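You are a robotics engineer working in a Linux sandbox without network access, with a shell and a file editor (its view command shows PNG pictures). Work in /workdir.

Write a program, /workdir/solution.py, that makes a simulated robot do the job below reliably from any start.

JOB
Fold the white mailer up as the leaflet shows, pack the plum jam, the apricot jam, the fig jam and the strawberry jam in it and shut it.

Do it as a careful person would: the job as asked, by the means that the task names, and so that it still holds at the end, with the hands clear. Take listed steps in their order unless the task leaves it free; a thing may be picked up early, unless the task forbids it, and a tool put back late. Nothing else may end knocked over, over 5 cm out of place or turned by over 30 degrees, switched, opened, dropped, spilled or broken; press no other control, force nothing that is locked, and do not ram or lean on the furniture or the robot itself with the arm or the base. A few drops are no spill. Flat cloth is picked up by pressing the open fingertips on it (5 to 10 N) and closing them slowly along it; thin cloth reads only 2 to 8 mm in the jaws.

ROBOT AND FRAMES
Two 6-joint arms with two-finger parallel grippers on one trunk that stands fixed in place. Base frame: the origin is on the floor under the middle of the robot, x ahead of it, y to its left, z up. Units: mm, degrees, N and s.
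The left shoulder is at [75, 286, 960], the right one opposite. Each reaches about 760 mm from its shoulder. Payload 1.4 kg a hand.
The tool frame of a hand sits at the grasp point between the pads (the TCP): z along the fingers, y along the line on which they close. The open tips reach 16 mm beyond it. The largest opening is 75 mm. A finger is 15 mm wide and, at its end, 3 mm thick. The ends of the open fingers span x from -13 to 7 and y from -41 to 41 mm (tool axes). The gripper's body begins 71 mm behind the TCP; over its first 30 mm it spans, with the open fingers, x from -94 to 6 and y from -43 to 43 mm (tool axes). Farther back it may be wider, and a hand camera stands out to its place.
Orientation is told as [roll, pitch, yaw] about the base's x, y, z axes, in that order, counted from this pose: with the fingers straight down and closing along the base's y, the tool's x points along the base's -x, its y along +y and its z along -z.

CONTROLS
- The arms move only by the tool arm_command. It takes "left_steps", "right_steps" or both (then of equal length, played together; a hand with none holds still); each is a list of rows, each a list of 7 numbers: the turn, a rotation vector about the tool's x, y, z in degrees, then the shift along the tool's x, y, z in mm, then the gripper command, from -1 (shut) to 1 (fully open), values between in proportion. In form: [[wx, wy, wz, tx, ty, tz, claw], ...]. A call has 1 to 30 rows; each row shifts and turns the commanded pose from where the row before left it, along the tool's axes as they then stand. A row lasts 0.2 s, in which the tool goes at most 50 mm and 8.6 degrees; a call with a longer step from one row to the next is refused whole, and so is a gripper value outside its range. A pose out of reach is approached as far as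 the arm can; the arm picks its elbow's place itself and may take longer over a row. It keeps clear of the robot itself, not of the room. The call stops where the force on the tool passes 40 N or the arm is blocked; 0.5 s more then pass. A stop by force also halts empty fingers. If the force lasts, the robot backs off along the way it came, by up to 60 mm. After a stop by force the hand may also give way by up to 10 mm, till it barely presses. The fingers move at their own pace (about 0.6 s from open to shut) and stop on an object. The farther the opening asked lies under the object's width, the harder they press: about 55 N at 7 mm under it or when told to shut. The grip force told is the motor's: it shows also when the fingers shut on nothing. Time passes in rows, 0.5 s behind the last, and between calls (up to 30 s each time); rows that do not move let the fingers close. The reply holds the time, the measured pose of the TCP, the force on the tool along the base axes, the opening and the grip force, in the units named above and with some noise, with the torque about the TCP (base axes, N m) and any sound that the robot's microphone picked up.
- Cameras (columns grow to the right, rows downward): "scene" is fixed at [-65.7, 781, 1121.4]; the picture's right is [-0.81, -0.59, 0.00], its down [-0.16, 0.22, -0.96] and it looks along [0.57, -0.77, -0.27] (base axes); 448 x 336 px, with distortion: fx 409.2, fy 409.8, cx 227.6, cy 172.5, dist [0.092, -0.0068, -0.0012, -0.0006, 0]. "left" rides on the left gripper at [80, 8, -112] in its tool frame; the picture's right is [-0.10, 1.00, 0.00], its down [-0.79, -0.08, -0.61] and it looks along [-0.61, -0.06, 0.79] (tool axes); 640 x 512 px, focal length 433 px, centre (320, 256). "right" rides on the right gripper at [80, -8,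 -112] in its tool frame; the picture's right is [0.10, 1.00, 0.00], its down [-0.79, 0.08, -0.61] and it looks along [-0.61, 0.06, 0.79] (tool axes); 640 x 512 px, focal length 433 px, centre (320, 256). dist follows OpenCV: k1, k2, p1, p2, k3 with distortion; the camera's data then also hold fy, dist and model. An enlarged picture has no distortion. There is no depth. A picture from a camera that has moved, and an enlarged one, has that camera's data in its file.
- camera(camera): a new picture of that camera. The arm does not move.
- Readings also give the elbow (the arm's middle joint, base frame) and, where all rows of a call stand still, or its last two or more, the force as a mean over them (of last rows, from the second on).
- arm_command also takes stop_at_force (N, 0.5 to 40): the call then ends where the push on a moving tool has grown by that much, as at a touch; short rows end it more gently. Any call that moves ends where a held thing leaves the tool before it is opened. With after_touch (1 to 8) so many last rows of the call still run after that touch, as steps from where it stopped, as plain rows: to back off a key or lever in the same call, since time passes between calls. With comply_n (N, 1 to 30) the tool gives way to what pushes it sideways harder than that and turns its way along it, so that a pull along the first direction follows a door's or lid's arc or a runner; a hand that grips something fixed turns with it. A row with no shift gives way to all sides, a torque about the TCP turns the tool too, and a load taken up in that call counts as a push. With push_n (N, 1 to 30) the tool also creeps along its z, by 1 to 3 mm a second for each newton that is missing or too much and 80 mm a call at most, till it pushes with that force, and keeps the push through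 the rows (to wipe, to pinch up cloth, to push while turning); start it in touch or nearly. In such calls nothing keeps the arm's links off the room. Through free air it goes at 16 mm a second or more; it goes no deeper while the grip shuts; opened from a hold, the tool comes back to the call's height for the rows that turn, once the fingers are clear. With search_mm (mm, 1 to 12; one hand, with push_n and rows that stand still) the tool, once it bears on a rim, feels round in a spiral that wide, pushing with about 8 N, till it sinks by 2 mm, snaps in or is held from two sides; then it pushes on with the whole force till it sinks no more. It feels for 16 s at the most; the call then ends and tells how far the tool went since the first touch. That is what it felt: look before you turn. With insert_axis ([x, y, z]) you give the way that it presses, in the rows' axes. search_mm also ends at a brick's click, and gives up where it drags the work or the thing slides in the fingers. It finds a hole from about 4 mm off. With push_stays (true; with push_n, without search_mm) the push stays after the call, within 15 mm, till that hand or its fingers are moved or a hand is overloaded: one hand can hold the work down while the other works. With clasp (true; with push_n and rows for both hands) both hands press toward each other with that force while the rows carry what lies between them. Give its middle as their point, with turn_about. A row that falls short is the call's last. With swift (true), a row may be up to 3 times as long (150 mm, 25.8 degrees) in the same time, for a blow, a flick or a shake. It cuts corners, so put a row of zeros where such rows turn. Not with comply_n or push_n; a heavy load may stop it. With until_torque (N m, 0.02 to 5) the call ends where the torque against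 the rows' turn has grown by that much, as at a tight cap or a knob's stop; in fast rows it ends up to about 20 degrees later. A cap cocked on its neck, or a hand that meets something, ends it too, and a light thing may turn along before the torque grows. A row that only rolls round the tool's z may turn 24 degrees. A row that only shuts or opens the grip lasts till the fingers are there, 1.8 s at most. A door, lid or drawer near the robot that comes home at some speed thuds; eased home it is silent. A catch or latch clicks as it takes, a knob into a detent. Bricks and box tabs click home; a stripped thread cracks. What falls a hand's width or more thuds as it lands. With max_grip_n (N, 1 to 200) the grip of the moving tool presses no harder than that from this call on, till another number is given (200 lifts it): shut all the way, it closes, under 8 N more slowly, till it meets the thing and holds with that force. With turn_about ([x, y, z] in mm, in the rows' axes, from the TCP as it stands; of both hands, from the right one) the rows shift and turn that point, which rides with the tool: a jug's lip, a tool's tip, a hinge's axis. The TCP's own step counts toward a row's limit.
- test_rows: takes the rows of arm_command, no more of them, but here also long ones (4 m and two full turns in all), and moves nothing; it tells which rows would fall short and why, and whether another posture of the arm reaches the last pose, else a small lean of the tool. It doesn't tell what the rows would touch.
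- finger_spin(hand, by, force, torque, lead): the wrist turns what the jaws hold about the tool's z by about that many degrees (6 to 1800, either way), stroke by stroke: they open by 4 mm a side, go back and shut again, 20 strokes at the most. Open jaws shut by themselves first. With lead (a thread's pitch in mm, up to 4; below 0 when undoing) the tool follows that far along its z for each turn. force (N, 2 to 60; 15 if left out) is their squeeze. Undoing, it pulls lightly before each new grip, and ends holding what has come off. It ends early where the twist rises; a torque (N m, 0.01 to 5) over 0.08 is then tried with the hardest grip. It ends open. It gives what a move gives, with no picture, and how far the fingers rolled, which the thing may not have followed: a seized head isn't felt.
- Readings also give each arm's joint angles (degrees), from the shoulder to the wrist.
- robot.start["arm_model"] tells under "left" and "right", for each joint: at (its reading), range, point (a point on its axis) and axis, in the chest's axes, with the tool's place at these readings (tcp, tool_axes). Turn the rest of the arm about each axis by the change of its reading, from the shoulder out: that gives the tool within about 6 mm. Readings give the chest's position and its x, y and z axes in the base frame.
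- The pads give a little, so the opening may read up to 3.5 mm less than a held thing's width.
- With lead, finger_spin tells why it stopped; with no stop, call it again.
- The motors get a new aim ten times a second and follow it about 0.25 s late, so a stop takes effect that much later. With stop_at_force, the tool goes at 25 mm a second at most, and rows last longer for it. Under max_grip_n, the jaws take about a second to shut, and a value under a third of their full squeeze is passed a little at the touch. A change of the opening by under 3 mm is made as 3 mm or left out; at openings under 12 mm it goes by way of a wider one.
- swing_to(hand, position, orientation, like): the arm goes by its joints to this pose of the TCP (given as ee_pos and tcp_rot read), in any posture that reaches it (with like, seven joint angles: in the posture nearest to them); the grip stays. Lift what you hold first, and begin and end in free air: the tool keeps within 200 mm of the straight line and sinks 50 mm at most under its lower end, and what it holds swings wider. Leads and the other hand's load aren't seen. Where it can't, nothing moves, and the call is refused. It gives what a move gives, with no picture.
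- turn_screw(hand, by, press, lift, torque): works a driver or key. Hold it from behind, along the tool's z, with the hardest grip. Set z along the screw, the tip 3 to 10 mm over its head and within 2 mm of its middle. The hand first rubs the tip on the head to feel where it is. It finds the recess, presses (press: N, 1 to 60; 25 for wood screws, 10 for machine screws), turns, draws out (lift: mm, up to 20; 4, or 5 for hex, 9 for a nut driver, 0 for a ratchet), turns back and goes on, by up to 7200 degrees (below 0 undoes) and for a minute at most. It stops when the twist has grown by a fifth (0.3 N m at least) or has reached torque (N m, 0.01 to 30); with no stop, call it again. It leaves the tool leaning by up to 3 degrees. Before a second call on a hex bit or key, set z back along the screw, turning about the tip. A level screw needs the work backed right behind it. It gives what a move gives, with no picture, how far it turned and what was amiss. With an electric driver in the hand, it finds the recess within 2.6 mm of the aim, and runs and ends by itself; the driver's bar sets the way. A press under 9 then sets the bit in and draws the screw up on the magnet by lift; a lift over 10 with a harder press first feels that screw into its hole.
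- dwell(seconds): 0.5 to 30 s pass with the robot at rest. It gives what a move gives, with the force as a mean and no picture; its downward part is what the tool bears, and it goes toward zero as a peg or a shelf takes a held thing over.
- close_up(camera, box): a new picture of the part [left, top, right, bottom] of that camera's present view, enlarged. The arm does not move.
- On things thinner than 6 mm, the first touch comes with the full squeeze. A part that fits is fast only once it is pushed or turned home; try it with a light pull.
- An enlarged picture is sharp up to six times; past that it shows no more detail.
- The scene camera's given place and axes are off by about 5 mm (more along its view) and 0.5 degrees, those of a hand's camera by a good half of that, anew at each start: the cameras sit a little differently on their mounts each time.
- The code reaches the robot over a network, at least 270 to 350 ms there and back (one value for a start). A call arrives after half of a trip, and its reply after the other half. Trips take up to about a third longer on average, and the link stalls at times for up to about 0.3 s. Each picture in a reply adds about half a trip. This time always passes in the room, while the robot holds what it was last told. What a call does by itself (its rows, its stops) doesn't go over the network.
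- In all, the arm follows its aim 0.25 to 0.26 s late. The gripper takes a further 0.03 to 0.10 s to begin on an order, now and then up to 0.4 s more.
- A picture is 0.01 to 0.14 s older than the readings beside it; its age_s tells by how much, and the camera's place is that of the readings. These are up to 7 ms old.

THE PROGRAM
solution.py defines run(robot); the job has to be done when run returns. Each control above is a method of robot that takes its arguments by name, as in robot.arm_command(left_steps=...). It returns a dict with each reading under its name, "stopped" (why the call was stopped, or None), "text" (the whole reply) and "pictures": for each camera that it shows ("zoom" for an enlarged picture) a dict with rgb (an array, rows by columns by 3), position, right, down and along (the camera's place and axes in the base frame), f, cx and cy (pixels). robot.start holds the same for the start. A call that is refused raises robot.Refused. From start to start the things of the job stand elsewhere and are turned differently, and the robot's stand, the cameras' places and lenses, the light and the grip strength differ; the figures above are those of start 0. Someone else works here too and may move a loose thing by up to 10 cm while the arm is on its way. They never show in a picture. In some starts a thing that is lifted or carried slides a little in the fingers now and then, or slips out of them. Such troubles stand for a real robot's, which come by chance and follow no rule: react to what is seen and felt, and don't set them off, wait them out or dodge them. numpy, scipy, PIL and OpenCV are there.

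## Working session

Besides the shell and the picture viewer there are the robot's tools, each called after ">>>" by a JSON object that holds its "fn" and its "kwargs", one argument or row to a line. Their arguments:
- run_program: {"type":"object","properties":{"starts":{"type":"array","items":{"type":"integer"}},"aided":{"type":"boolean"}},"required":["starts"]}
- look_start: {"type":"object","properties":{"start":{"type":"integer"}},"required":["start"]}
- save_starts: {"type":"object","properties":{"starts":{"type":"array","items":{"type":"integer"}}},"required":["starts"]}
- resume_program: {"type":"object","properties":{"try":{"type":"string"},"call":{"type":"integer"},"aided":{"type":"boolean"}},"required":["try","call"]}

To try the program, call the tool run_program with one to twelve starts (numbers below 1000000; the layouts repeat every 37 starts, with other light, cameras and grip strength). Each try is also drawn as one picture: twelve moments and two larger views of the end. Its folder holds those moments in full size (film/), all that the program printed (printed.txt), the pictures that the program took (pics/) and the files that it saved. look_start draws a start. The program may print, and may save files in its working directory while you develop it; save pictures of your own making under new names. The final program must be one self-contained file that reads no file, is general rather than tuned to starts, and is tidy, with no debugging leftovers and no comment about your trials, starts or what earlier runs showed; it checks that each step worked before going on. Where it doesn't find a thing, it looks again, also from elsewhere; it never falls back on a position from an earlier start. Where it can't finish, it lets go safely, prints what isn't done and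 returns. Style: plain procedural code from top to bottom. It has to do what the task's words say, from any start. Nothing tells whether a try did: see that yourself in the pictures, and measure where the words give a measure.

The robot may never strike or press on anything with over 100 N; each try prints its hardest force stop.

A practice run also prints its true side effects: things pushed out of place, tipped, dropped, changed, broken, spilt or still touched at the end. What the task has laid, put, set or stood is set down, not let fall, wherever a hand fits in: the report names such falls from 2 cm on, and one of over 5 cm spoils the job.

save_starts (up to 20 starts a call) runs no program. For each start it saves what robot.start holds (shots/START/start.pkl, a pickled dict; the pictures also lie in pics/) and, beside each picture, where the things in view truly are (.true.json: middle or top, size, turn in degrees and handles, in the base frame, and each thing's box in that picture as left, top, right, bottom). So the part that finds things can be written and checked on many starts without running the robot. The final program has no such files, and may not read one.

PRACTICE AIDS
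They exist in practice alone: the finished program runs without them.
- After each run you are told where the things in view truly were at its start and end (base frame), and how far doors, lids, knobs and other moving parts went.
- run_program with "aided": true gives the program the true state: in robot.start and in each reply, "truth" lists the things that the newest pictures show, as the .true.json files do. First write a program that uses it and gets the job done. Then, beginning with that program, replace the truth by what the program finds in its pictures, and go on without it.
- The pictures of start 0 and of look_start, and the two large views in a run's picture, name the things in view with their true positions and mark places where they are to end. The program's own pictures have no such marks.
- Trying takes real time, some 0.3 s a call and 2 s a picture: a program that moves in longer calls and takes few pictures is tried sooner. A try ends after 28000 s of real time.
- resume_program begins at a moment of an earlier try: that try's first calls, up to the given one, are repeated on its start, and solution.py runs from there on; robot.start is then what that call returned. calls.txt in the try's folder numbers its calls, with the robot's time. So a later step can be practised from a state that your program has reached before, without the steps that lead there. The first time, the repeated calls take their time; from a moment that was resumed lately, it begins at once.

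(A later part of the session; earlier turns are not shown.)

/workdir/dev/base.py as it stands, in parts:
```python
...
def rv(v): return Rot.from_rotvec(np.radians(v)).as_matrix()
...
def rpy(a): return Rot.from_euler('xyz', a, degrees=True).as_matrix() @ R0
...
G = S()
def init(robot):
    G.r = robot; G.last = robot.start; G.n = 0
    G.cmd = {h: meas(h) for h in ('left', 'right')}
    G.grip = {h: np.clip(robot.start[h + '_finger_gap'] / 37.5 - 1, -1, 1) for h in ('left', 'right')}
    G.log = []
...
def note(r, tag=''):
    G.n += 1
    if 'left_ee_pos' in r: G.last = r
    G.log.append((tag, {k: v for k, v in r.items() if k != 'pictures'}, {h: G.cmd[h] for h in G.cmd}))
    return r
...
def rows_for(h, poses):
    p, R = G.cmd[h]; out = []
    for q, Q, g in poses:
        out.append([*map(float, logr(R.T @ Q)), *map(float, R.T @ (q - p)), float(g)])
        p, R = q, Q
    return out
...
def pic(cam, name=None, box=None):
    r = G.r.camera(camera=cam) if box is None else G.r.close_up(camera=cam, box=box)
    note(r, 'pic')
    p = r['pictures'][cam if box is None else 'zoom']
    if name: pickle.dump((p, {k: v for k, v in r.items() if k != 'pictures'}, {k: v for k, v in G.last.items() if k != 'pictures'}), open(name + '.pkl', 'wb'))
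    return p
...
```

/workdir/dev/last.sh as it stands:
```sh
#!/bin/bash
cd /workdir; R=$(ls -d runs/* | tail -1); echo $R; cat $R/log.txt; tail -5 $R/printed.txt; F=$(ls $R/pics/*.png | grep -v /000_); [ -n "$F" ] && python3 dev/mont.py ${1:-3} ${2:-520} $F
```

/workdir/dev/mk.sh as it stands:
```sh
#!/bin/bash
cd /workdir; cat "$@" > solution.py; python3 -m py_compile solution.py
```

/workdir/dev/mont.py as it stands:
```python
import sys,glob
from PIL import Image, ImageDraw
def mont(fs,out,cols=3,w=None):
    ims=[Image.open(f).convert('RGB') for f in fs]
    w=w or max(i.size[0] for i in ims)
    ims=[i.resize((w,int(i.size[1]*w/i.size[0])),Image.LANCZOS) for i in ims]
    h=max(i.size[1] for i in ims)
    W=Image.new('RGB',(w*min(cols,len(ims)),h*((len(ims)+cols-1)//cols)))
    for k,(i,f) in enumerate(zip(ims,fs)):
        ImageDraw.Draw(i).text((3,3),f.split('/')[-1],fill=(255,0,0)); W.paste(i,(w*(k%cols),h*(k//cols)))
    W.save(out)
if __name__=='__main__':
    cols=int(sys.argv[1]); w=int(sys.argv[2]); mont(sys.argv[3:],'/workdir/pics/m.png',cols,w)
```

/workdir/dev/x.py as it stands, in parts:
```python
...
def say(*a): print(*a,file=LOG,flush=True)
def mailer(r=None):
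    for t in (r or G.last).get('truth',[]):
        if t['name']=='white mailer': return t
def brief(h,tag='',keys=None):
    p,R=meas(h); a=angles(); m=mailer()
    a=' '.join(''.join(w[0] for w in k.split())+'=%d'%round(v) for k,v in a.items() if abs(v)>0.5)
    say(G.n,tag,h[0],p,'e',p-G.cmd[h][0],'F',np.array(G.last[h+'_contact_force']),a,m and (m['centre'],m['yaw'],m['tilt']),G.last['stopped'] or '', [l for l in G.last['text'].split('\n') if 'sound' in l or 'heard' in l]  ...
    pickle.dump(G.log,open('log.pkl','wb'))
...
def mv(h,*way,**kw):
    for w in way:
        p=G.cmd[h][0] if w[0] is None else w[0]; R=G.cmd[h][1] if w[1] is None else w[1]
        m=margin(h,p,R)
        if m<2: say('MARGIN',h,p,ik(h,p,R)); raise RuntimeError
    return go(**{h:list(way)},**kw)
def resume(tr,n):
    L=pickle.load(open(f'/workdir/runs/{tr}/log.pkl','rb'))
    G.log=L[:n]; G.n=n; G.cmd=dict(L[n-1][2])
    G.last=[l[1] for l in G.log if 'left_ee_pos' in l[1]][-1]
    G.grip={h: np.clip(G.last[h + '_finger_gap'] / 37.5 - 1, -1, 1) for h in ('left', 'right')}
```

>>> {"fn": "run_program", "kwargs": {
  "starts": [1],
  "aided": true
}}

```text
start 1: the program ran to its end; ended at 23 s after 18 calls; force stops 0; side effects: jam box is still touched; picture: runs/008_start1/film.png
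truly, at the start (base frame, mm): white mailer middle [315.0, 119.0, 771.0], turned -90.0 degrees; plum jam middle [465.0, -314.0, 799.0], turned -174.0 degrees; white mailer inside top [319.0, 119.0, 773.0], turned -90.0 degrees; apricot jam middle [386.0, -305.0, 799.0], turned 162.0 degrees; fig jam middle [377.0, -385.0, 799.0], turned -174.0 degrees; strawberry jam middle [457.0, -393.0, 799.0], turned 162.0 degrees; white mailer right outer wall middle [315.0, -1.0, 771.0], turned to -0.0 degrees (shut 90.0, open 0.0); white mailer right front ear middle [227.0, 9.0, 771.0], turned to -0.0 degrees (shut 90.0, open 0.0); white mailer right wall top middle [315.0, -36.0, 771.0], turned to -0.0 degrees (shut 90.0, open 0.0); white mailer right inner wall middle [315.0, -70.0, 771.0], turned to 0.0 degrees (shut 90.0, open 0.0); white mailer front wall middle [226.0, 119.0, 771.0], turned to 0.0 degrees (shut 90.0, open 0.0); white mailer right back ear middle [402.0, 9.0, 771.0], turned to -0.0 degrees (shut 90.0, open 0.0); jam tray middle [421.0, -349.0, 776.0], turned 174.0 degrees; white mailer back wall middle [404.0, 119.0, 771.0], turned to -0.0 degrees (shut 90.0, open 0.0); white mailer right lid wing middle [492.0, 19.0, 771.0], turned to 0.0 degrees (shut 90.0, open 0.0); white mailer left front ear middle [227.0, 230.0, 771.0], turned to -0.0 degrees (shut 90.0, open 0.0)
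truly, at the end (base frame, mm): white mailer middle [315.0, 119.0, 771.0], turned -90.0 degrees; white mailer inside top [319.0, 119.0, 773.0], turned -90.0 degrees; white mailer right inner wall middle [315.0, -70.0, 772.0], turned to -0.0 degrees (shut 90.0, open 0.0); white mailer right wall top middle [315.0, -36.0, 772.0], turned to -0.0 degrees (shut 90.0, open 0.0); white mailer right outer wall middle [315.0, -1.0, 771.0], turned to 0.0 degrees (shut 90.0, open 0.0); white mailer front wall middle [226.0, 119.0, 771.0], turned to 0.0 degrees (shut 90.0, open 0.0); white mailer back wall middle [404.0, 119.0, 771.0], turned to 0.0 degrees (shut 90.0, open 0.0); white mailer right back ear middle [402.0, 8.0, 771.0], turned to 0.0 degrees (shut 90.0, open 0.0); white mailer right front ear middle [227.0, 9.0, 771.0], turned to 0.0 degrees (shut 90.0, open 0.0); white mailer left outer wall middle [315.0, 239.0, 771.0], turned to 0.0 degrees (shut 90.0, open 0.0); white mailer left front ear middle [227.0, 230.0, 772.0], turned to 0.0 degrees (shut 90.0, open 0.0); white mailer left back ear middle [403.0, 229.0, 771.0], turned to 0.0 degrees (shut 90.0, open 0.0); white mailer left wall top middle [315.0, 274.0, 772.0], turned to -0.0 degrees (shut 90.0, open 0.0); white mailer lid middle [491.0, 119.0, 771.0], turned to -0.0 degrees (shut 90.0, open 0.0); white mailer right lid wing middle [492.0, 19.0, 771.0], turned to 0.0 degrees (shut 90.0, open 0.0); white mailer left inner wall middle [315.0, 308.0, 772.0], turned to -0.0 degrees (shut 90.0, open 0.0)
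truly, parts that move: white mailer right outer wall turns from 90 (shut) to 0 (open) degrees: -0 at the start, -0 to -0 on the way, 0 at the end; white mailer right front ear turns from 90 (shut) to 0 (open) degrees: -0 at the start, -0 to -0 on the way, 0 at the end; white mailer right wall top turns from 90 (shut) to 0 (open) degrees: -0 at the start, -0 to -0 on the way, -0 at the end; white mailer right inner wall turns from 90 (shut) to 0 (open) degrees: 0 at the start, 0 to 0 on the way, -0 at the end; white mailer front wall turns from 90 (shut) to 0 (open) degrees: 0 at the start, 0 to 0 on the way, 0 at the end; white mailer right back ear turns from 90 (shut) to 0 (open) degrees: -0 at the start, -0 to -0 on the way, 0 at the end; white mailer back wall turns from 90 (shut) to 0 (open) degrees: -0 at the start, -0 to -0 on the way, 0 at the end; white mailer right lid wing turns from 90 (shut) to 0 (open) degrees: 0 at the start, 0 to 0 on the way, 0 at the end
```

```bash
cd /workdir; dev/last.sh
```

```text
runs/008_start1
1  l [312.2 102.1 795.8] e [-2.8  2.1  0.8] F [0.4 0.3 0.9]  ([315.0, 119.0, 771.0], -90.0, 0)  
2  l [312.8 101.  785.8] e [-2.2  1.   5.8] F [ 0.   4.6 13.2]  ([315.0, 119.0, 771.0], -90.0, 0)  
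3  r [ 310.6 -126.4  794.4] e [-4.4 -3.4  0.5] F [ 0.5 -0.2  0.4]  ([315.0, 119.0, 771.0], -90.0, 0)  
5  r [ 314.2 -123.5  784.7] e [-0.8 -0.5  1.8] F [-1.3 -0.1  3.6]  ([315.0, 119.0, 771.0], -90.0, 0)  
6  r [ 313.3 -110.   784.5] e [-1.7 -4.   1.6] F [ 0.5 -9.9 13.3]  ([315.0, 119.0, 771.0], -90.0, 0)  
7  r [ 313.1 -109.6  784.5] e [-1.9 -5.6  1.1] F [  2.  -10.9  14.9]  ([315.0, 119.0, 771.0], -90.0, 0)  
8  r [ 313.2 -109.6  784.7] e [-1.8 -6.6 -0.2] F [  0.3 -10.6  11.7]  ([315.0, 119.0, 771.0], -90.0, 0)  
9  r [ 313.3 -109.5  785. ] e [-1.7 -7.5 -1.9] F [ 0.6 -9.5  8.5]  ([315.0, 119.0, 771.0], -90.0, 0)  
10  r [ 313.6 -109.2  785.5] e [-1.4 -8.2 -4.4] F [ 1.7 -7.9  3.5]  ([315.0, 119.0, 771.0], -90.0, 0)  
11  r [ 313.4 -109.1  785.9] e [ -1.6 -10.1  -7. ] F [ 0.5 -7.   0.7]  ([315.0, 119.0, 771.0], -90.0, 0)  
12  r [ 310.8 -108.6  787.5] e [ -4.2 -12.6  -8.4] F [-0.7 -6.8  0.6]  ([315.0, 119.0, 771.0], -90.0, 0)  
13  r [314.4 -93.8 796.9] e [-0.6 -1.8 -3. ] F [ 0.7  0.4 -1. ]  ([315.0, 119.0, 771.0], -90.0, 0)  
14  r [316.3 -89.4 800.7] e [ 1.3 -1.4 -3.2] F [-0.2 -0.9 -1.6]  ([315.0, 119.0, 771.0], -90.0, 0)  
15  r [316.2 -78.8 811.2] e [ 1.2 -0.8 -2.7] F [-0.2 -0.4 -1. ]  ([315.0, 119.0, 771.0], -90.0, 0)  
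16  r [315.6 -67.9 821.6] e [ 0.6  0.1 -2.3] F [-0.1  0.3 -1.1]  ([315.0, 119.0, 771.0], -90.0, 0)  
```

View /workdir/pics/m.png

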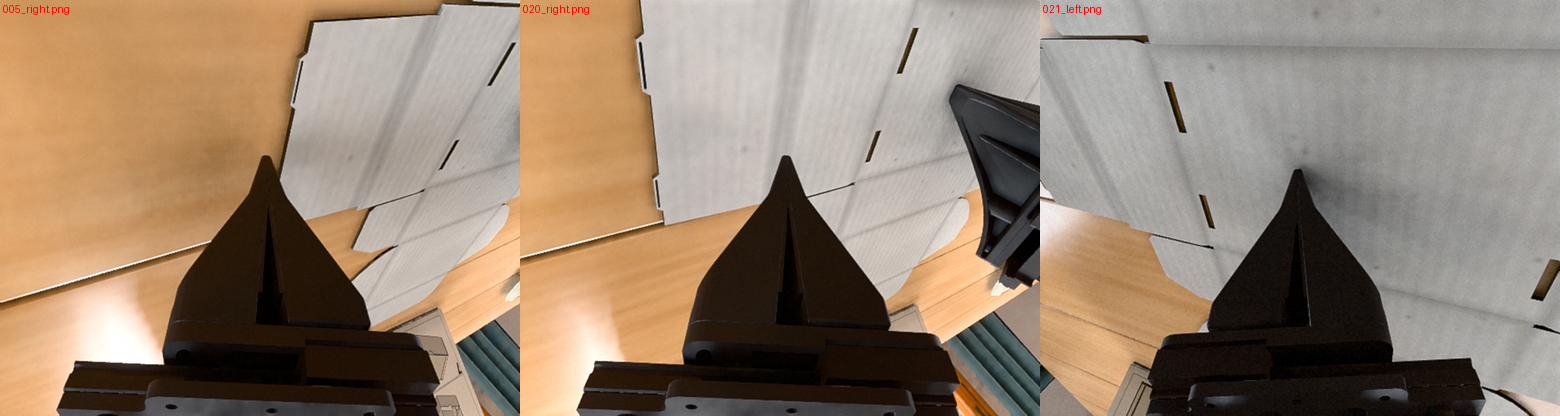

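```bash
cd /workdir; cat > dev/e3.py <<'E'
def run(robot):
    init(robot); resume('008_start1',2)
    RR=rpy([12,0,0])
    tip=RR@[0,-37.5,16]
    mv('right',([315,-125,830]-tip,RR,1),([315,-115,780]-tip,RR))
    pic('right','r0')
    mv('right',([315,-115,769]-tip,RR),step=4)
    mv('right',([315,-98,769]-tip,RR),step=4)
    for y,z in [(-96,769.5),(-95,771),(-94,773),(-93,776),(-92,779),(-91,782),(-90,786),(-88,790)]: mv('right',([315,y,z]-tip,RR),step=5)
    pic('right','r2')
    mv('right',([315,-80,790]-tip,RR),step=5)
    pic('right','r3')
E
dev/mk.sh dev/base.py dev/kin.py dev/x.py dev/e3.py
```

```text
(no output)
```

>>> {"fn": "resume_program", "kwargs": {
  "try": "008_start1",
  "call": 2,
  "aided": true
}}

```text
start 1: the program ran to its end; ended at 21 s after 15 calls; force stops 0; side effects: jam box is still touched; jam box right inner is still touched; picture: runs/009_start1/film.png
truly, at the start (base frame, mm): white mailer middle [315.0, 119.0, 771.0], turned -90.0 degrees; plum jam middle [465.0, -314.0, 799.0], turned -174.0 degrees; white mailer inside top [319.0, 119.0, 773.0], turned -90.0 degrees; apricot jam middle [386.0, -305.0, 799.0], turned 162.0 degrees; fig jam middle [377.0, -385.0, 799.0], turned -174.0 degrees; strawberry jam middle [457.0, -393.0, 799.0], turned 162.0 degrees; white mailer right outer wall middle [315.0, -1.0, 771.0], turned to -0.0 degrees (shut 90.0, open 0.0); white mailer right front ear middle [227.0, 9.0, 771.0], turned to -0.0 degrees (shut 90.0, open 0.0); white mailer right wall top middle [315.0, -36.0, 771.0], turned to -0.0 degrees (shut 90.0, open 0.0); white mailer right inner wall middle [315.0, -70.0, 771.0], turned to 0.0 degrees (shut 90.0, open 0.0); white mailer front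 wall middle [226.0, 119.0, 771.0], turned to 0.0 degrees (shut 90.0, open 0.0); white mailer right back ear middle [402.0, 9.0, 771.0], turned to -0.0 degrees (shut 90.0, open 0.0); jam tray middle [421.0, -349.0, 776.0], turned 174.0 degrees; white mailer back wall middle [404.0, 119.0, 771.0], turned to -0.0 degrees (shut 90.0, open 0.0); white mailer right lid wing middle [492.0, 19.0, 771.0], turned to 0.0 degrees (shut 90.0, open 0.0); white mailer left front ear middle [227.0, 230.0, 771.0], turned to -0.0 degrees (shut 90.0, open 0.0)
truly, at the end (base frame, mm): white mailer middle [315.0, 119.0, 771.0], turned -90.0 degrees; plum jam middle [465.0, -314.0, 799.0], turned -174.0 degrees; white mailer inside top [319.0, 119.0, 773.0], turned -90.0 degrees; apricot jam middle [386.0, -305.0, 799.0], turned 162.0 degrees; white mailer right inner wall middle [315.0, -69.0, 783.0], turned to 4.8 degrees (shut 90.0, open 0.0); white mailer right wall top middle [315.0, -36.0, 776.0], turned to 5.0 degrees (shut 90.0, open 0.0); white mailer right outer wall middle [315.0, -1.0, 773.0], turned to 3.4 degrees (shut 90.0, open 0.0); white mailer front wall middle [226.0, 119.0, 771.0], turned to 0.0 degrees (shut 90.0, open 0.0); white mailer back wall middle [404.0, 119.0, 771.0], turned to 0.0 degrees (shut 90.0, open 0.0); white mailer right front ear middle [227.0, 9.0, 771.0], turned to 0.0 degrees (shut 90.0, open 0.0); white mailer right back ear middle [402.0, 9.0, 771.0], turned to 0.0 degrees (shut 90.0, open 0.0); white mailer left outer wall middle [315.0, 239.0, 771.0], turned to 0.0 degrees (shut 90.0, open 0.0); white mailer left front ear middle [227.0, 230.0, 772.0], turned to 0.0 degrees (shut 90.0, open 0.0); white mailer left back ear middle [403.0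, 229.0, 771.0], turned to 0.0 degrees (shut 90.0, open 0.0); white mailer left wall top middle [315.0, 274.0, 772.0], turned to -0.0 degrees (shut 90.0, open 0.0); white mailer lid middle [491.0, 119.0, 771.0], turned to -0.0 degrees (shut 90.0, open 0.0)
truly, parts that move: white mailer right outer wall turns from 90 (shut) to 0 (open) degrees: -0 at the start, -0 to 3.4 on the way, 3.4 at the end; white mailer right front ear turns from 90 (shut) to 0 (open) degrees: -0 at the start, -0 to -0 on the way, 0 at the end; white mailer right wall top turns from 90 (shut) to 0 (open) degrees: -0 at the start, -0 to 5 on the way, 5 at the end; white mailer right inner wall turns from 90 (shut) to 0 (open) degrees: 0 at the start, 0 to 4.8 on the way, 4.8 at the end; white mailer front wall turns from 90 (shut) to 0 (open) degrees: 0 at the start, 0 to 0 on the way, 0 at the end; white mailer right back ear turns from 90 (shut) to 0 (open) degrees: -0 at the start, -0 to -0 on the way, 0 at the end; white mailer back wall turns from 90 (shut) to 0 (open) degrees: -0 at the start, -0 to -0 on the way, 0 at the end; white mailer right lid wing turns from 90 (shut) to 0 (open) degrees: 0 at the start, 0 to 0 on the way, 0 at the end
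```

```bash
cd /workdir; dev/last.sh
```

```text
runs/009_start1
3  r [312.2 -85.4 806. ] e [-2.8 -3.8  2.6] F [-0.1 -0.3  1.8]  ([315.0, 119.0, 771.0], -90.0, 0)  
5  r [315.1 -83.4 793.9] e [ 0.1 -1.8  1.5] F [ 0.2 -0.2  0.8]  ([315.0, 119.0, 771.0], -90.0, 0)  
6  r [313.9 -71.5 793.4] e [-1.1 -6.9  1. ] F [-1.4 -2.8  3.9]  ([315.0, 119.0, 771.0], -90.0, 0)  
7  r [313.6 -69.9 793.2] e [-1.4 -7.3  0.3] F [-0.9 -3.8  3.6]  ([315.0, 119.0, 771.0], -90.0, 0)  
8  r [313.8 -69.6 793.2] e [-1.2 -8.  -1.2] F [-1.5 -4.6  0.9]  ([315.0, 119.0, 771.0], -90.0, 0)  
9  r [313.7 -69.4 794.3] e [-1.3 -8.8 -2.1] F [-1.  -4.4  0. ]  ([315.0, 119.0, 771.0], -90.0, 0)  
10  r [313.7 -69.1 795.9] e [-1.3 -9.5 -3.5] F [ 0.7 -2.4 -1.5] row=1 ([315.0, 119.0, 771.0], -90.0, 0)  
11  r [313.5 -68.9 798.6] e [ -1.5 -10.3  -3.8] F [ 0.8 -3.9 -1.5] rwt=1 row=2 ([315.0, 119.0, 771.0], -90.0, 0)  
12  r [313.4 -68.7 800.6] e [ -1.6 -11.1  -4.8] F [ 1.7 -4.8 -2.1] riw=1 rwt=1 row=2 ([315.0, 119.0, 771.0], -90.0, 0)  
13  r [313.4 -68.5 805. ] e [ -1.6 -11.9  -4.4] F [ 1.3 -3.9 -2. ] riw=2 rwt=2 row=3 ([315.0, 119.0, 771.0], -90.0, 0)  
14  r [313.4 -67.8 808. ] e [ -1.6 -13.2  -5.4] F [ 1.5 -3.6 -0.9] riw=3 rwt=3 row=3 ([315.0, 119.0, 771.0], -90.0, 0)  
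16  r [312.9 -66.2 810.6] e [ -2.1 -19.6  -2.8] F [-1.4 -6.8  1.5] riw=5 rwt=5 row=3 ([315.0, 119.0, 771.0], -90.0, 0)  
```

```bash
cd /workdir; cat > dev/e4.py <<'E'
def run(robot):
    init(robot)
    RH=rpy([35,0,0]); th=RH@[0,0,16]
    mv('left',([260,200,900],rpy([0,-12,-60]),1))
    mv('right',([345,60,830]-th,RH,-1),([345,60,782]-th,RH))
    mv('right',([345,60,765]-th,RH),step=4)
    R=rv([0,-12,0])@rpy([0,0,-90]); tip=R@[0,-37.5,16]
    y=150
    mv('left',([180,y,830]-tip,R,1),([180,y,780]-tip,R))
    pic('left')
    mv('left',([180,y,768]-tip,R),([203,y,768]-tip,R),step=4)
    def P(a,r): a=np.radians(a); return np.array([257.5-r*np.cos(a)-1.5*np.sin(a),y,771.5+r*np.sin(a)-1.5*np.cos(a)])-tip
    for a in (10,20,30,45): mv('left',(P(a,54),R),step=4)
    def rel(a):
        mv('left',(P(a,54)-[45,0,0],R),step=8); pic('left'); mv('left',*[(None,None)]*15)
    rel(45)
    for a in (45,60,75,90): mv('left',(P(a,52),R),step=4)
    rel(90)
    R=rv([0,-25,0])@rpy([0,0,-90]); tip=R@[0,-37.5,16]
    mv('left',(P(90,54)-[45,0,0],R))
    for a in (90,105,120): mv('left',(P(a,52),R),step=4)
    rel(105)
    for a in (120,135): mv('left',(P(a,52),R),step=4)
    rel(105)
    note(robot.dwell(seconds=20)); brief('left')
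E
dev/mk.sh dev/base.py dev/kin.py dev/x.py dev/e4.py
```

```text
(no output)
```

>>> {"fn": "run_program", "kwargs": {
  "starts": [1],
  "aided": true
}}

```text
start 1: the program ran to its end; ended at 86 s after 33 calls; force stops 0; side effects: jam box is still touched; picture: runs/010_start1/film.png
truly, at the start (base frame, mm): white mailer middle [315.0, 119.0, 771.0], turned -90.0 degrees; plum jam middle [465.0, -314.0, 799.0], turned -174.0 degrees; white mailer inside top [319.0, 119.0, 773.0], turned -90.0 degrees; apricot jam middle [386.0, -305.0, 799.0], turned 162.0 degrees; fig jam middle [377.0, -385.0, 799.0], turned -174.0 degrees; strawberry jam middle [457.0, -393.0, 799.0], turned 162.0 degrees; white mailer right outer wall middle [315.0, -1.0, 771.0], turned to -0.0 degrees (shut 90.0, open 0.0); white mailer right front ear middle [227.0, 9.0, 771.0], turned to -0.0 degrees (shut 90.0, open 0.0); white mailer right wall top middle [315.0, -36.0, 771.0], turned to -0.0 degrees (shut 90.0, open 0.0); white mailer right inner wall middle [315.0, -70.0, 771.0], turned to 0.0 degrees (shut 90.0, open 0.0); white mailer front wall middle [226.0, 119.0, 771.0], turned to 0.0 degrees (shut 90.0, open 0.0); white mailer right back ear middle [402.0, 9.0, 771.0], turned to -0.0 degrees (shut 90.0, open 0.0); jam tray middle [421.0, -349.0, 776.0], turned 174.0 degrees; white mailer back wall middle [404.0, 119.0, 771.0], turned to -0.0 degrees (shut 90.0, open 0.0); white mailer right lid wing middle [492.0, 19.0, 771.0], turned to 0.0 degrees (shut 90.0, open 0.0); white mailer left front ear middle [227.0, 230.0, 771.0], turned to -0.0 degrees (shut 90.0, open 0.0)
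truly, at the end (base frame, mm): white mailer middle [315.0, 125.0, 771.0], turned -90.0 degrees; plum jam middle [465.0, -314.0, 799.0], turned -174.0 degrees; white mailer inside top [319.0, 125.0, 773.0], turned -90.0 degrees; apricot jam middle [386.0, -305.0, 799.0], turned 162.0 degrees; fig jam middle [377.0, -385.0, 799.0], turned -174.0 degrees; white mailer right outer wall middle [314.0, 5.0, 771.0], turned to 0.0 degrees (shut 90.0, open 0.0); white mailer right back ear middle [402.0, 15.0, 771.0], turned to 0.0 degrees (shut 90.0, open 0.0); white mailer back wall middle [404.0, 125.0, 771.0], turned to 0.0 degrees (shut 90.0, open 0.0); white mailer right wall top middle [314.0, -29.0, 771.0], turned to -0.0 degrees (shut 90.0, open 0.0); white mailer right front ear middle [226.0, 15.0, 772.0], turned to 0.0 degrees (shut 90.0, open 0.0); white mailer right inner wall middle [314.0, -64.0, 771.0], turned to -0.0 degrees (shut 90.0, open 0.0); white mailer front wall middle [226.0, 126.0, 772.0], turned to 0.0 degrees (shut 90.0, open 0.0); white mailer right lid wing middle [491.0, 24.0, 772.0], turned to 0.0 degrees (shut 90.0, open 0.0); white mailer lid middle [491.0, 125.0, 771.0], turned to -0.0 degrees (shut 90.0, open 0.0); white mailer left front ear middle [227.0, 236.0, 772.0], turned to -0.0 degrees (shut 90.0, open 0.0); white mailer left back ear middle [403.0, 236.0, 772.0], turned to 0.0 degrees (shut 90.0, open 0.0)
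truly, parts that move: white mailer right outer wall turns from 90 (shut) to 0 (open) degrees: -0 at the start, -0 to -0 on the way, 0 at the end; white mailer right front ear turns from 90 (shut) to 0 (open) degrees: -0 at the start, -0 to -0 on the way, 0 at the end; white mailer right wall top turns from 90 (shut) to 0 (open) degrees: -0 at the start, -0 to -0 on the way, -0 at the end; white mailer right inner wall turns from 90 (shut) to 0 (open) degrees: 0 at the start, 0 to 0 on the way, -0 at the end; white mailer front wall turns from 90 (shut) to 0 (open) degrees: 0 at the start, 0 to 0 on the way, 0 at the end; white mailer right back ear turns from 90 (shut) to 0 (open) degrees: -0 at the start, -0 to -0 on the way, 0 at the end; white mailer back wall turns from 90 (shut) to 0 (open) degrees: -0 at the start, -0 to -0 on the way, 0 at the end; white mailer right lid wing turns from 90 (shut) to 0 (open) degrees: 0 at the start, 0 to 0 on the way, 0 at the end
```

```bash
cd /workdir; dev/last.sh
```

```text
runs/010_start1
1  l [255.5 201.7 899.4] e [-4.5  1.7 -0.6] F [ 1.2 -0.3  0.3]  ([315.0, 119.0, 771.0], -90.0, 0)  
2  r [343.   45.6 794. ] e [-2.  -5.2 -1.1] F [-0.3  0.1  0.3]  ([315.0, 119.0, 771.0], -90.0, 0)  
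3  r [345.2  52.6 784.5] e [0.2 1.8 6.4] F [ 0.8 -3.7  8. ]  ([315.0, 124.0, 771.0], -90.0, 0)  
4  l [211.6 150.2 854. ] e [-1.8  0.2 50.6] F [0.  0.6 0.8]  ([315.0, 124.0, 771.0], -90.0, 0)  
6  l [211.6 150.7 853.4] e [-24.8   0.7  62. ] F [-0.3  0.2  0.8]  ([315.0, 124.0, 771.0], -90.0, 0)  
7  l [212.9 149.3 862.4] e [-24.5  -0.7  59.6] F [ 0.3 -0.3 -1.4]  ([315.0, 124.0, 771.0], -90.0, 0)  
8  l [214.9 148.1 871.9] e [-24.7  -1.9  59.9] F [ 0.3  0.5 -1.4]  ([315.0, 124.0, 771.0], -90.0, 0)  
9  l [219.2 148.6 880.2] e [-24.1  -1.4  59.6] F [ 0.6 -0.1 -1.4]  ([315.0, 124.0, 771.0], -90.0, 0)  
10  l [227.5 149.  892.5] e [-24.1  -1.   60.4] F [-0.8  0.  -1.2]  ([315.0, 124.0, 771.0], -90.0, 0)  
11  l [184.7 147.7 893.6] e [-21.9  -2.3  61.5] F [ 0.7 -1.2  0.2]  ([315.0, 125.0, 771.0], -90.0, 0)  
13  l [183.7 148.7 893.3] e [-22.9  -1.3  61.2] F [ 1.2 -0.3  0.2]  ([315.0, 125.0, 771.0], -90.0, 0)  
14  l [228.4 153.1 893.1] e [-24.6   3.1  62.4] F [-1.5  0.6  0.4]  ([315.0, 125.0, 771.0], -90.0, 0)  
15  l [241.5 149.8 901.6] e [-22.1  -0.2  62.4] F [-1.8  1.1 -0.6]  ([315.0, 125.0, 771.0], -90.0, 0)  
16  l [254.1 150.3 906.3] e [-21.8   0.3  61.5] F [-0.9  1.4 -1. ]  ([315.0, 125.0, 771.0], -90.0, 0)  
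17  l [266.5 150.3 908.5] e [-22.9   0.3  61.6] F [-1.   0.6 -0.9]  ([315.0, 125.0, 771.0], -90.0, 0)  
18  l [221.9 148.2 910.9] e [-22.5  -1.8  62. ] F [ 1.  -0.9  0.2]  ([315.0, 125.0, 771.0], -90.0, 0)  
20  l [221.4 148.7 910.8] e [-23.   -1.3  61.9] F [ 1.1 -1.5  0.1]  ([315.0, 125.0, 771.0], -90.0, 0)  
21  l [212.4 150.9 917.3] e [-25.8   0.9  61.5] F [-0.6 -1.8 -0.1]  ([315.0, 125.0, 771.0], -90.0, 0)  
22  l [257.8 153.7 915.9] e [-25.4   3.7  62.1] F [-1.2  0.5 -0.3]  ([315.0, 125.0, 771.0], -90.0, 0)  
23  l [271.5 153.8 915. ] e [-25.2   3.8  62.5] F [-1.1  0.5 -0.1]  ([315.0, 125.0, 771.0], -90.0, 0)  
24  l [284.2 153.2 910.7] e [-25.2   3.2  63.1] F [-1.2  0.7  0.1]  ([315.0, 125.0, 771.0], -90.0, 0)  
25  l [229.1 148.  916.9] e [-23.2  -2.   62.5] F [ 1.1 -1.1  0. ]  ([315.0, 125.0, 771.0], -90.0, 0)  
27  l [228.4 148.8 916.8] e [-23.9  -1.2  62.4] F [ 0.6 -1.5 -0.6]  ([315.0, 125.0, 771.0], -90.0, 0)  
28  l [284.9 153.4 911. ] e [-24.5   3.4  63.4] F [-0.6  1.5 -0.6]  ([315.0, 125.0, 771.0], -90.0, 0)  
29  l [295.9 153.1 903.5] e [-24.5   3.1  63.8] F [-0.9  0.2 -0.7]  ([315.0, 125.0, 771.0], -90.0, 0)  
30  l [229.8 147.5 917.3] e [-22.5  -2.5  62.9] F [ 0.7 -1.  -0.4]  ([315.0, 125.0, 771.0], -90.0, 0)  
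32  l [228.9 148.6 917.3] e [-23.4  -1.4  62.9] F [ 1.4 -0.8 -0.2]  ([315.0, 125.0, 771.0], -90.0, 0)  
33  l [228.7 149.  917.2] e [-23.6  -1.   62.8] F [-0.9 -0.8 -0.3]  ([315.0, 125.0, 771.0], -90.0, 0)  
```

View /workdir/pics/m.png

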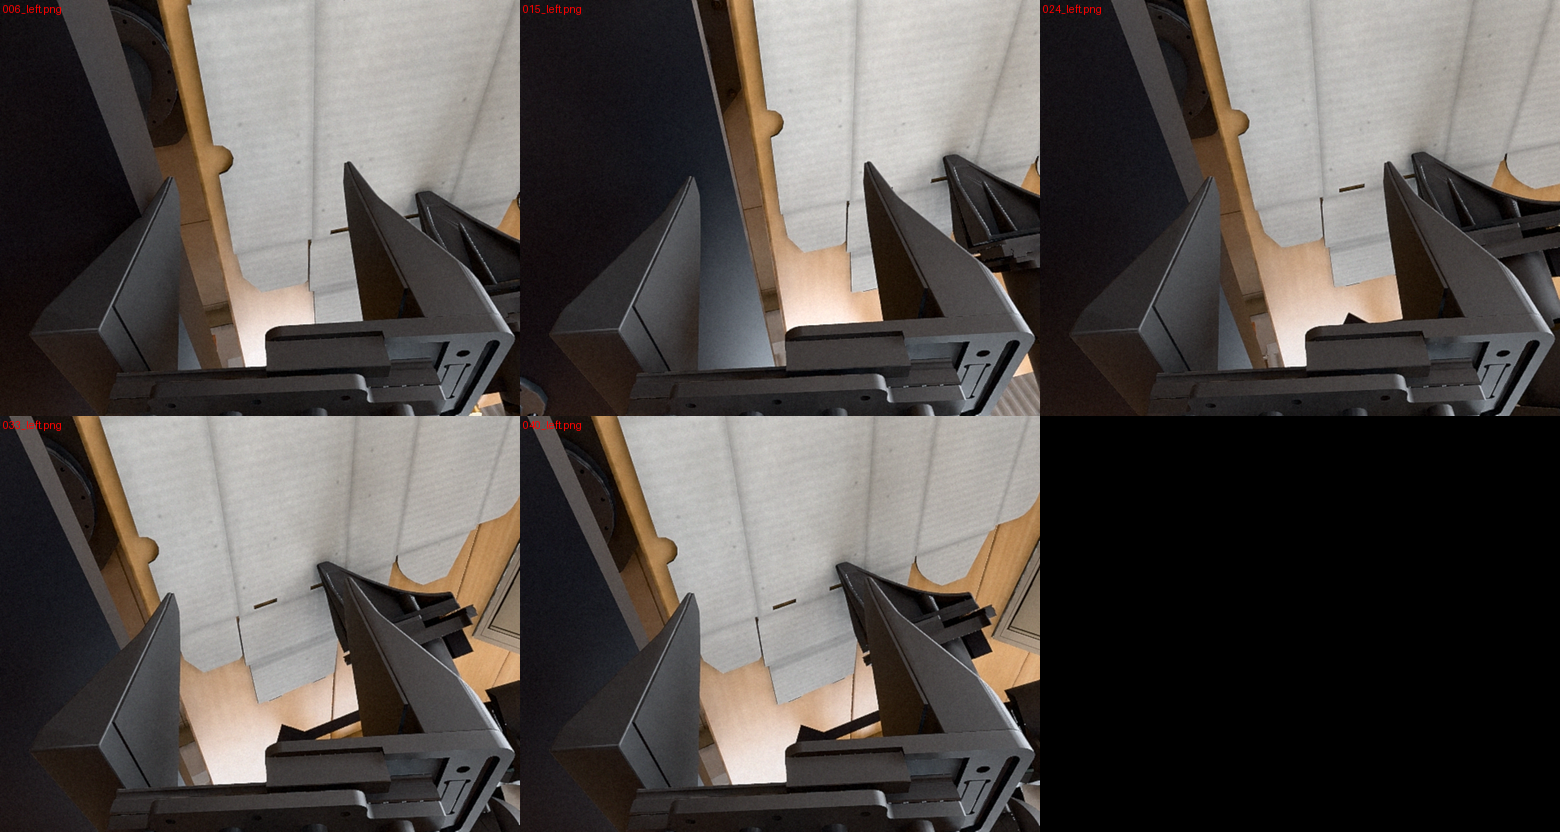

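```bash
cd /workdir; python3 -c "
import pickle
L=pickle.load(open('runs/010_start1/log.pkl','rb'))
for i in (3,5):
  print([l for l in L[i][1]['text'].split('\n') if not l.startswith(('left_','right_','chest'))]); print([k for k in L[i][1] if not k.startswith(('left_','right_','chest'))])
"
cat > dev/e5.py <<'E'
def test(h,p,R,g):
    rows=rows_for(h,[(np.array([p[0]+100,p[1],950.]),R,g),(np.array([p[0]+100,p[1],p[2]]),R,g),(np.array(p,float),R,g)])
    return G.r.test_rows(**{h+'_steps':rows})['text']
def run(robot):
    init(robot)
    mv('right',([250,-480,980],rpy([0,0,0])))
    for y in (0,150):
      for yaw,pitch,g in ((-90,0,1),(-90,0,-1),(0,0,1),(-90,-12,1),(-90,-30,-1),(0,-30,-1)):
        R=rv([0,pitch,0])@rpy([0,0,yaw])
        say(y,yaw,pitch,g,test('left',[140,y,790],R,g))
E
dev/mk.sh dev/base.py dev/kin.py dev/x.py dev/e5.py
```

```text
['clock: 10.2', "left hand out of reach, approached as far as the arm can: row 6 (row 6: the arm would meet the robot's body; short by 25.0 mm and 0.0 degrees)", "left joints allow a turn about the tool's z of: [0.0, -160.0]"]
['stopped', 'text', 'clock', 'left hand out of reach, approached as far as the arm can', "left joints allow a turn about the tool's z of", 'truth']
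['clock: 11.7', "left hand out of reach, approached as far as the arm can: row 1 (row 1: the arm would meet the robot's body; short by 3.0 mm and 0.0 degrees)", "left joints allow a turn about the tool's z of: [0.0, 0.0]"]
['stopped', 'text', 'clock', 'left hand out of reach, approached as far as the arm can', "left joints allow a turn about the tool's z of", 'truth']
```

>>> {"fn": "run_program", "kwargs": {
  "starts": [1]
}}

```text
start 1: the program ran to its end; ended at 6 s after 13 calls; force stops 0; side effects: none; picture: runs/011_start1/film.png
truly, at the start (base frame, mm): white mailer middle [315.0, 119.0, 771.0], turned -90.0 degrees; plum jam middle [465.0, -314.0, 799.0], turned -174.0 degrees; white mailer inside top [319.0, 119.0, 773.0], turned -90.0 degrees; apricot jam middle [386.0, -305.0, 799.0], turned 162.0 degrees; fig jam middle [377.0, -385.0, 799.0], turned -174.0 degrees; strawberry jam middle [457.0, -393.0, 799.0], turned 162.0 degrees; white mailer right outer wall middle [315.0, -1.0, 771.0], turned to -0.0 degrees (shut 90.0, open 0.0); white mailer right front ear middle [227.0, 9.0, 771.0], turned to -0.0 degrees (shut 90.0, open 0.0); white mailer right wall top middle [315.0, -36.0, 771.0], turned to -0.0 degrees (shut 90.0, open 0.0); white mailer right inner wall middle [315.0, -70.0, 771.0], turned to 0.0 degrees (shut 90.0, open 0.0); white mailer front wall middle [226.0, 119.0, 771.0], turned to 0.0 degrees (shut 90.0, open 0.0); white mailer right back ear middle [402.0, 9.0, 771.0], turned to -0.0 degrees (shut 90.0, open 0.0); jam tray middle [421.0, -349.0, 776.0], turned 174.0 degrees; white mailer back wall middle [404.0, 119.0, 771.0], turned to -0.0 degrees (shut 90.0, open 0.0); white mailer right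 lid wing middle [492.0, 19.0, 771.0], turned to 0.0 degrees (shut 90.0, open 0.0); white mailer left front ear middle [227.0, 230.0, 771.0], turned to -0.0 degrees (shut 90.0, open 0.0)
truly, at the end (base frame, mm): white mailer middle [315.0, 119.0, 771.0], turned -90.0 degrees; plum jam middle [465.0, -314.0, 799.0], turned -174.0 degrees; white mailer inside top [319.0, 119.0, 773.0], turned -90.0 degrees; apricot jam middle [386.0, -305.0, 799.0], turned 162.0 degrees; fig jam middle [377.0, -385.0, 799.0], turned -174.0 degrees; strawberry jam middle [457.0, -393.0, 799.0], turned 162.0 degrees; white mailer right outer wall middle [315.0, -1.0, 771.0], turned to -0.0 degrees (shut 90.0, open 0.0); white mailer right front ear middle [227.0, 9.0, 771.0], turned to -0.0 degrees (shut 90.0, open 0.0); white mailer right wall top middle [315.0, -36.0, 771.0], turned to -0.0 degrees (shut 90.0, open 0.0); white mailer right inner wall middle [315.0, -70.0, 771.0], turned to 0.0 degrees (shut 90.0, open 0.0); white mailer front wall middle [226.0, 119.0, 771.0], turned to 0.0 degrees (shut 90.0, open 0.0); white mailer right back ear middle [402.0, 9.0, 771.0], turned to -0.0 degrees (shut 90.0, open 0.0); white mailer back wall middle [404.0, 119.0, 771.0], turned to -0.0 degrees (shut 90.0, open 0.0); white mailer right lid wing middle [492.0, 19.0, 771.0], turned to 0.0 degrees (shut 90.0, open 0.0); jam tray middle [421.0, -349.0, 776.0], turned 174.0 degrees; white mailer left front ear middle [227.0, 230.0, 771.0], turned to -0.0 degrees (shut 90.0, open 0.0)
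truly, parts that move: white mailer right outer wall turns from 90 (shut) to 0 (open) degrees: -0 at the start, -0 to -0 on the way, -0 at the end; white mailer right front ear turns from 90 (shut) to 0 (open) degrees: -0 at the start, -0 to -0 on the way, -0 at the end; white mailer right wall top turns from 90 (shut) to 0 (open) degrees: -0 at the start, -0 to -0 on the way, -0 at the end; white mailer right inner wall turns from 90 (shut) to 0 (open) degrees: 0 at the start, 0 to 0 on the way, 0 at the end; white mailer front wall turns from 90 (shut) to 0 (open) degrees: 0 at the start, 0 to 0 on the way, 0 at the end; white mailer right back ear turns from 90 (shut) to 0 (open) degrees: -0 at the start, -0 to -0 on the way, -0 at the end; white mailer back wall turns from 90 (shut) to 0 (open) degrees: -0 at the start, -0 to -0 on the way, -0 at the end; white mailer right lid wing turns from 90 (shut) to 0 (open) degrees: 0 at the start, 0 to 0 on the way, 0 at the end
```

```bash
cd /workdir; dev/last.sh
```

```text
runs/011_start1
1  r [ 248.4 -478.9  979.2] e [-1.6  1.1 -0.8] F [-1.2  0.3 -0.9]  None  
0 -90 0 1 left hand would fall short: row 3 (row 3: the arm would meet the robot's body; short by 88.0 mm and 0.0 degrees; no clear posture reaches the last pose from here)
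0 -90 0 -1 left hand would fall short: row 3 (row 3: the arm would meet the robot's body; short by 88.0 mm and 0.0 degrees; no clear posture reaches the last pose from here)
0 0 0 1 left hand would fall short: row 3 (row 3: the arm would meet the robot's body; short by 31.0 mm and 0.0 degrees; no clear posture reaches the last pose from here)
0 -90 -12 1 left hand would fall short: row 2, 3 (row 2: the arm would meet the robot's body; short by 18.0 mm and 0.0 degrees; no clear posture reaches the last pose from here)
0 -90 -30 -1 left hand would fall short: row 2, 3 (row 2: the arm would meet the robot's body; short by 56.0 mm and 0.0 degrees; no clear posture reaches the last pose from here)
0 0 -30 -1 left hand would fall short: row 2, 3 (row 2: the arm would meet the robot's body; short by 23.0 mm and 0.0 degrees; no clear posture reaches the last pose from here)
150 -90 0 1 left hand would fall short: row 3 (row 3: the arm would meet the robot's body; short by 88.0 mm and 0.0 degrees; no clear posture reaches the last pose from here)
150 -90 0 -1 left hand would fall short: row 3 (row 3: the arm would meet the robot's body; short by 88.0 mm and 0.0 degrees; no clear posture reaches the last pose from here)
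150 0 0 1 left hand would fall short: row 3 (row 3: the arm would meet the robot's body; short by 32.0 mm and 0.0 degrees; no clear posture reaches the last pose from here)
150 -90 -12 1 left hand would fall short: row 2, 3 (row 2: the arm would meet the robot's body; short by 18.0 mm and 0.0 degrees; no clear posture reaches the last pose from here)
150 -90 -30 -1 left hand would fall short: row 2, 3 (row 2: the arm would meet the robot's body; short by 56.0 mm and 0.0 degrees; no clear posture reaches the last pose from here)
150 0 -30 -1 left hand would fall short: row 2, 3 (row 2: the arm would meet the robot's body; short by 24.0 mm and 0.0 degrees; no clear posture reaches the last pose from here)
```

```bash
cd /workdir; cat >> dev/x.py <<'E'
def setbox():
    m=mailer(); G.c=np.array([*m['centre'][:2],770.]); G.A=rv([0,0,m['yaw']+90])
def W(p): return G.c+G.A@np.asarray(p,float)
def tp(p,R,g=-1,f=0):
    """pose in the mailer frame -> TCP pose with the tip (f=0 middle, +-1 a finger's inner edge) at p"""
    R=G.A@R
    return W(p)-R@[0,f*37.5*(g+1)/2,16],R,g
def tilt(az,t,yaw):
    """tool turned by yaw, then leaned by t so that the fingers point toward azimuth az"""
    a=np.radians(az); return rv(np.array([np.sin(a),-np.cos(a),0])*t)@rpy([0,0,yaw])
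_go=go
def go(*a,**k):
    r=_go(*a,**k)
    for l in r['text'].split('\n'):
        if not l.startswith(('left_','right_','chest','clock')) and 'joints allow' not in l: say('   !!',l)
    if 'out of reach' in r['text']: raise RuntimeError
    return r
E
cat > dev/e4.py <<'E'
def run(robot):
    init(robot); setbox()
    RH=tilt(70,35,70)
    mv('left',([300,250,900],rpy([0,-12,-60]),1))
    mv('right',tp([30,-55,80],RH),tp([30,-55,12],RH))
    mv('right',tp([30,-55,-5],RH),step=4)
    R=tilt(0,12,-90)
    y=35
    mv('left',tp([-135,y,60],R,1,-1),tp([-135,y,10],R,1,-1))
    pic('left')
    mv('left',tp([-135,y,-2],R,1,-1),tp([-110,y,-2],R,1,-1),step=4)
    def P(a,r,b=0): a=np.radians(a); return tp([-57.5-r*np.cos(a)-1.5*np.sin(a)-b,y,1.5+r*np.sin(a)-1.5*np.cos(a)],R,1,-1)
    for a in (10,20,30,45): mv('left',P(a,52),step=4)
    def rel(a):
        mv('left',P(a,52,45),step=8); pic('left'); mv('left',*[(None,None)]*15)
    rel(45)
    for a in (45,60,75,90): mv('left',P(a,52),step=4)
    rel(90)
    R=tilt(0,25,-90)
    mv('left',P(90,54,45))
    for a in (90,105,120): mv('left',P(a,52),step=4)
    rel(105)
    for a in (120,135): mv('left',P(a,52),step=4)
    rel(105)
    note(robot.dwell(seconds=20)); brief('left')
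E
dev/mk.sh dev/base.py dev/kin.py dev/x.py dev/e4.py
```

```text
(no output)
```

>>> {"fn": "run_program", "kwargs": {
  "starts": [35],
  "aided": true
}}

```text
start 35: the program ran to its end; ended at 89 s after 33 calls; force stops 0; side effects: jam box is still touched; picture: runs/012_start35/film.png
truly, at the start (base frame, mm): white mailer middle [388.0, 149.0, 771.0], turned -86.0 degrees; plum jam middle [497.0, -108.0, 799.0], turned -120.0 degrees; white mailer inside top [392.0, 149.0, 773.0], turned -86.0 degrees; apricot jam middle [443.0, -167.0, 799.0], turned -144.0 degrees; fig jam middle [502.0, -221.0, 799.0], turned -120.0 degrees; strawberry jam middle [556.0, -162.0, 799.0], turned -144.0 degrees; white mailer front wall middle [300.0, 142.0, 771.0], turned to 0.0 degrees (shut 90.0, open 0.0); white mailer right front ear middle [309.0, 32.0, 771.0], turned to -0.0 degrees (shut 90.0, open 0.0); white mailer right inner wall middle [402.0, -40.0, 771.0], turned to 0.0 degrees (shut 90.0, open 0.0); white mailer right wall top middle [400.0, -6.0, 771.0], turned to 0.0 degrees (shut 90.0, open 0.0); white mailer right outer wall middle [397.0, 29.0, 771.0], turned to -0.0 degrees (shut 90.0, open 0.0); jam tray middle [499.0, -164.0, 776.0], turned -132.0 degrees; white mailer left front ear middle [293.0, 252.0, 771.0], turned to -0.0 degrees (shut 90.0, open 0.0); white mailer left outer wall middle [379.0, 268.0, 771.0], turned to -0.0 degrees (shut 90.0, open 0.0); white mailer back wall middle [477.0, 155.0, 771.0], turned to -0.0 degrees (shut 90.0, open 0.0); white mailer right back ear middle [484.0, 45.0, 771.0], turned to 0.0 degrees (shut 90.0, open 0.0)
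truly, at the end (base frame, mm): white mailer middle [403.0, 159.0, 771.0], turned -88.0 degrees; white mailer inside top [407.0, 159.0, 773.0], turned -88.0 degrees; apricot jam middle [443.0, -167.0, 799.0], turned -144.0 degrees; white mailer right outer wall middle [407.0, 39.0, 772.0], turned to 0.0 degrees (shut 90.0, open 0.0); white mailer right back ear middle [495.0, 52.0, 772.0], turned to 0.1 degrees (shut 90.0, open 0.0); white mailer front wall middle [314.0, 155.0, 772.0], turned to 0.3 degrees (shut 90.0, open 0.0); white mailer right wall top middle [409.0, 4.0, 772.0], turned to -0.0 degrees (shut 90.0, open 0.0); white mailer back wall middle [492.0, 162.0, 772.0], turned to 0.0 degrees (shut 90.0, open 0.0); white mailer right inner wall middle [410.0, -30.0, 772.0], turned to -0.0 degrees (shut 90.0, open 0.0); white mailer right front ear middle [319.0, 45.0, 772.0], turned to 0.0 degrees (shut 90.0, open 0.0); white mailer left front ear middle [311.0, 266.0, 772.0], turned to -0.0 degrees (shut 90.0, open 0.0); white mailer left outer wall middle [398.0, 279.0, 772.0], turned to 0.1 degrees (shut 90.0, open 0.0); white mailer right lid wing middle [583.0, 65.0, 772.0], turned to 0.0 degrees (shut 90.0, open 0.0); white mailer lid middle [579.0, 166.0, 772.0], turned to -0.1 degrees (shut 90.0, open 0.0); white mailer left wall top middle [397.0, 313.0, 772.0], turned to -0.0 degrees (shut 90.0, open 0.0); white mailer left back ear middle [486.0, 272.0, 772.0], turned to 0.0 degrees (shut 90.0, open 0.0)
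truly, parts that move: white mailer front wall turns from 90 (shut) to 0 (open) degrees: 0 at the start, 0 to 0.4 on the way, 0.3 at the end; white mailer right front ear turns from 90 (shut) to 0 (open) degrees: -0 at the start, -0 to -0 on the way, 0 at the end; white mailer right inner wall turns from 90 (shut) to 0 (open) degrees: 0 at the start, 0 to 0 on the way, -0 at the end; white mailer right wall top turns from 90 (shut) to 0 (open) degrees: 0 at the start, 0 to 0 on the way, -0 at the end; white mailer right outer wall turns from 90 (shut) to 0 (open) degrees: -0 at the start, -0 to -0 on the way, 0 at the end; white mailer left front ear turns from 90 (shut) to 0 (open) degrees: -0 at the start, -0 to -0 on the way, -0 at the end; white mailer left outer wall turns from 90 (shut) to 0 (open) degrees: -0 at the start, -0 to 0.1 on the way, 0.1 at the end; white mailer back wall turns from 90 (shut) to 0 (open) degrees: -0 at the start, -0 to 0.1 on the way, 0 at the end
```

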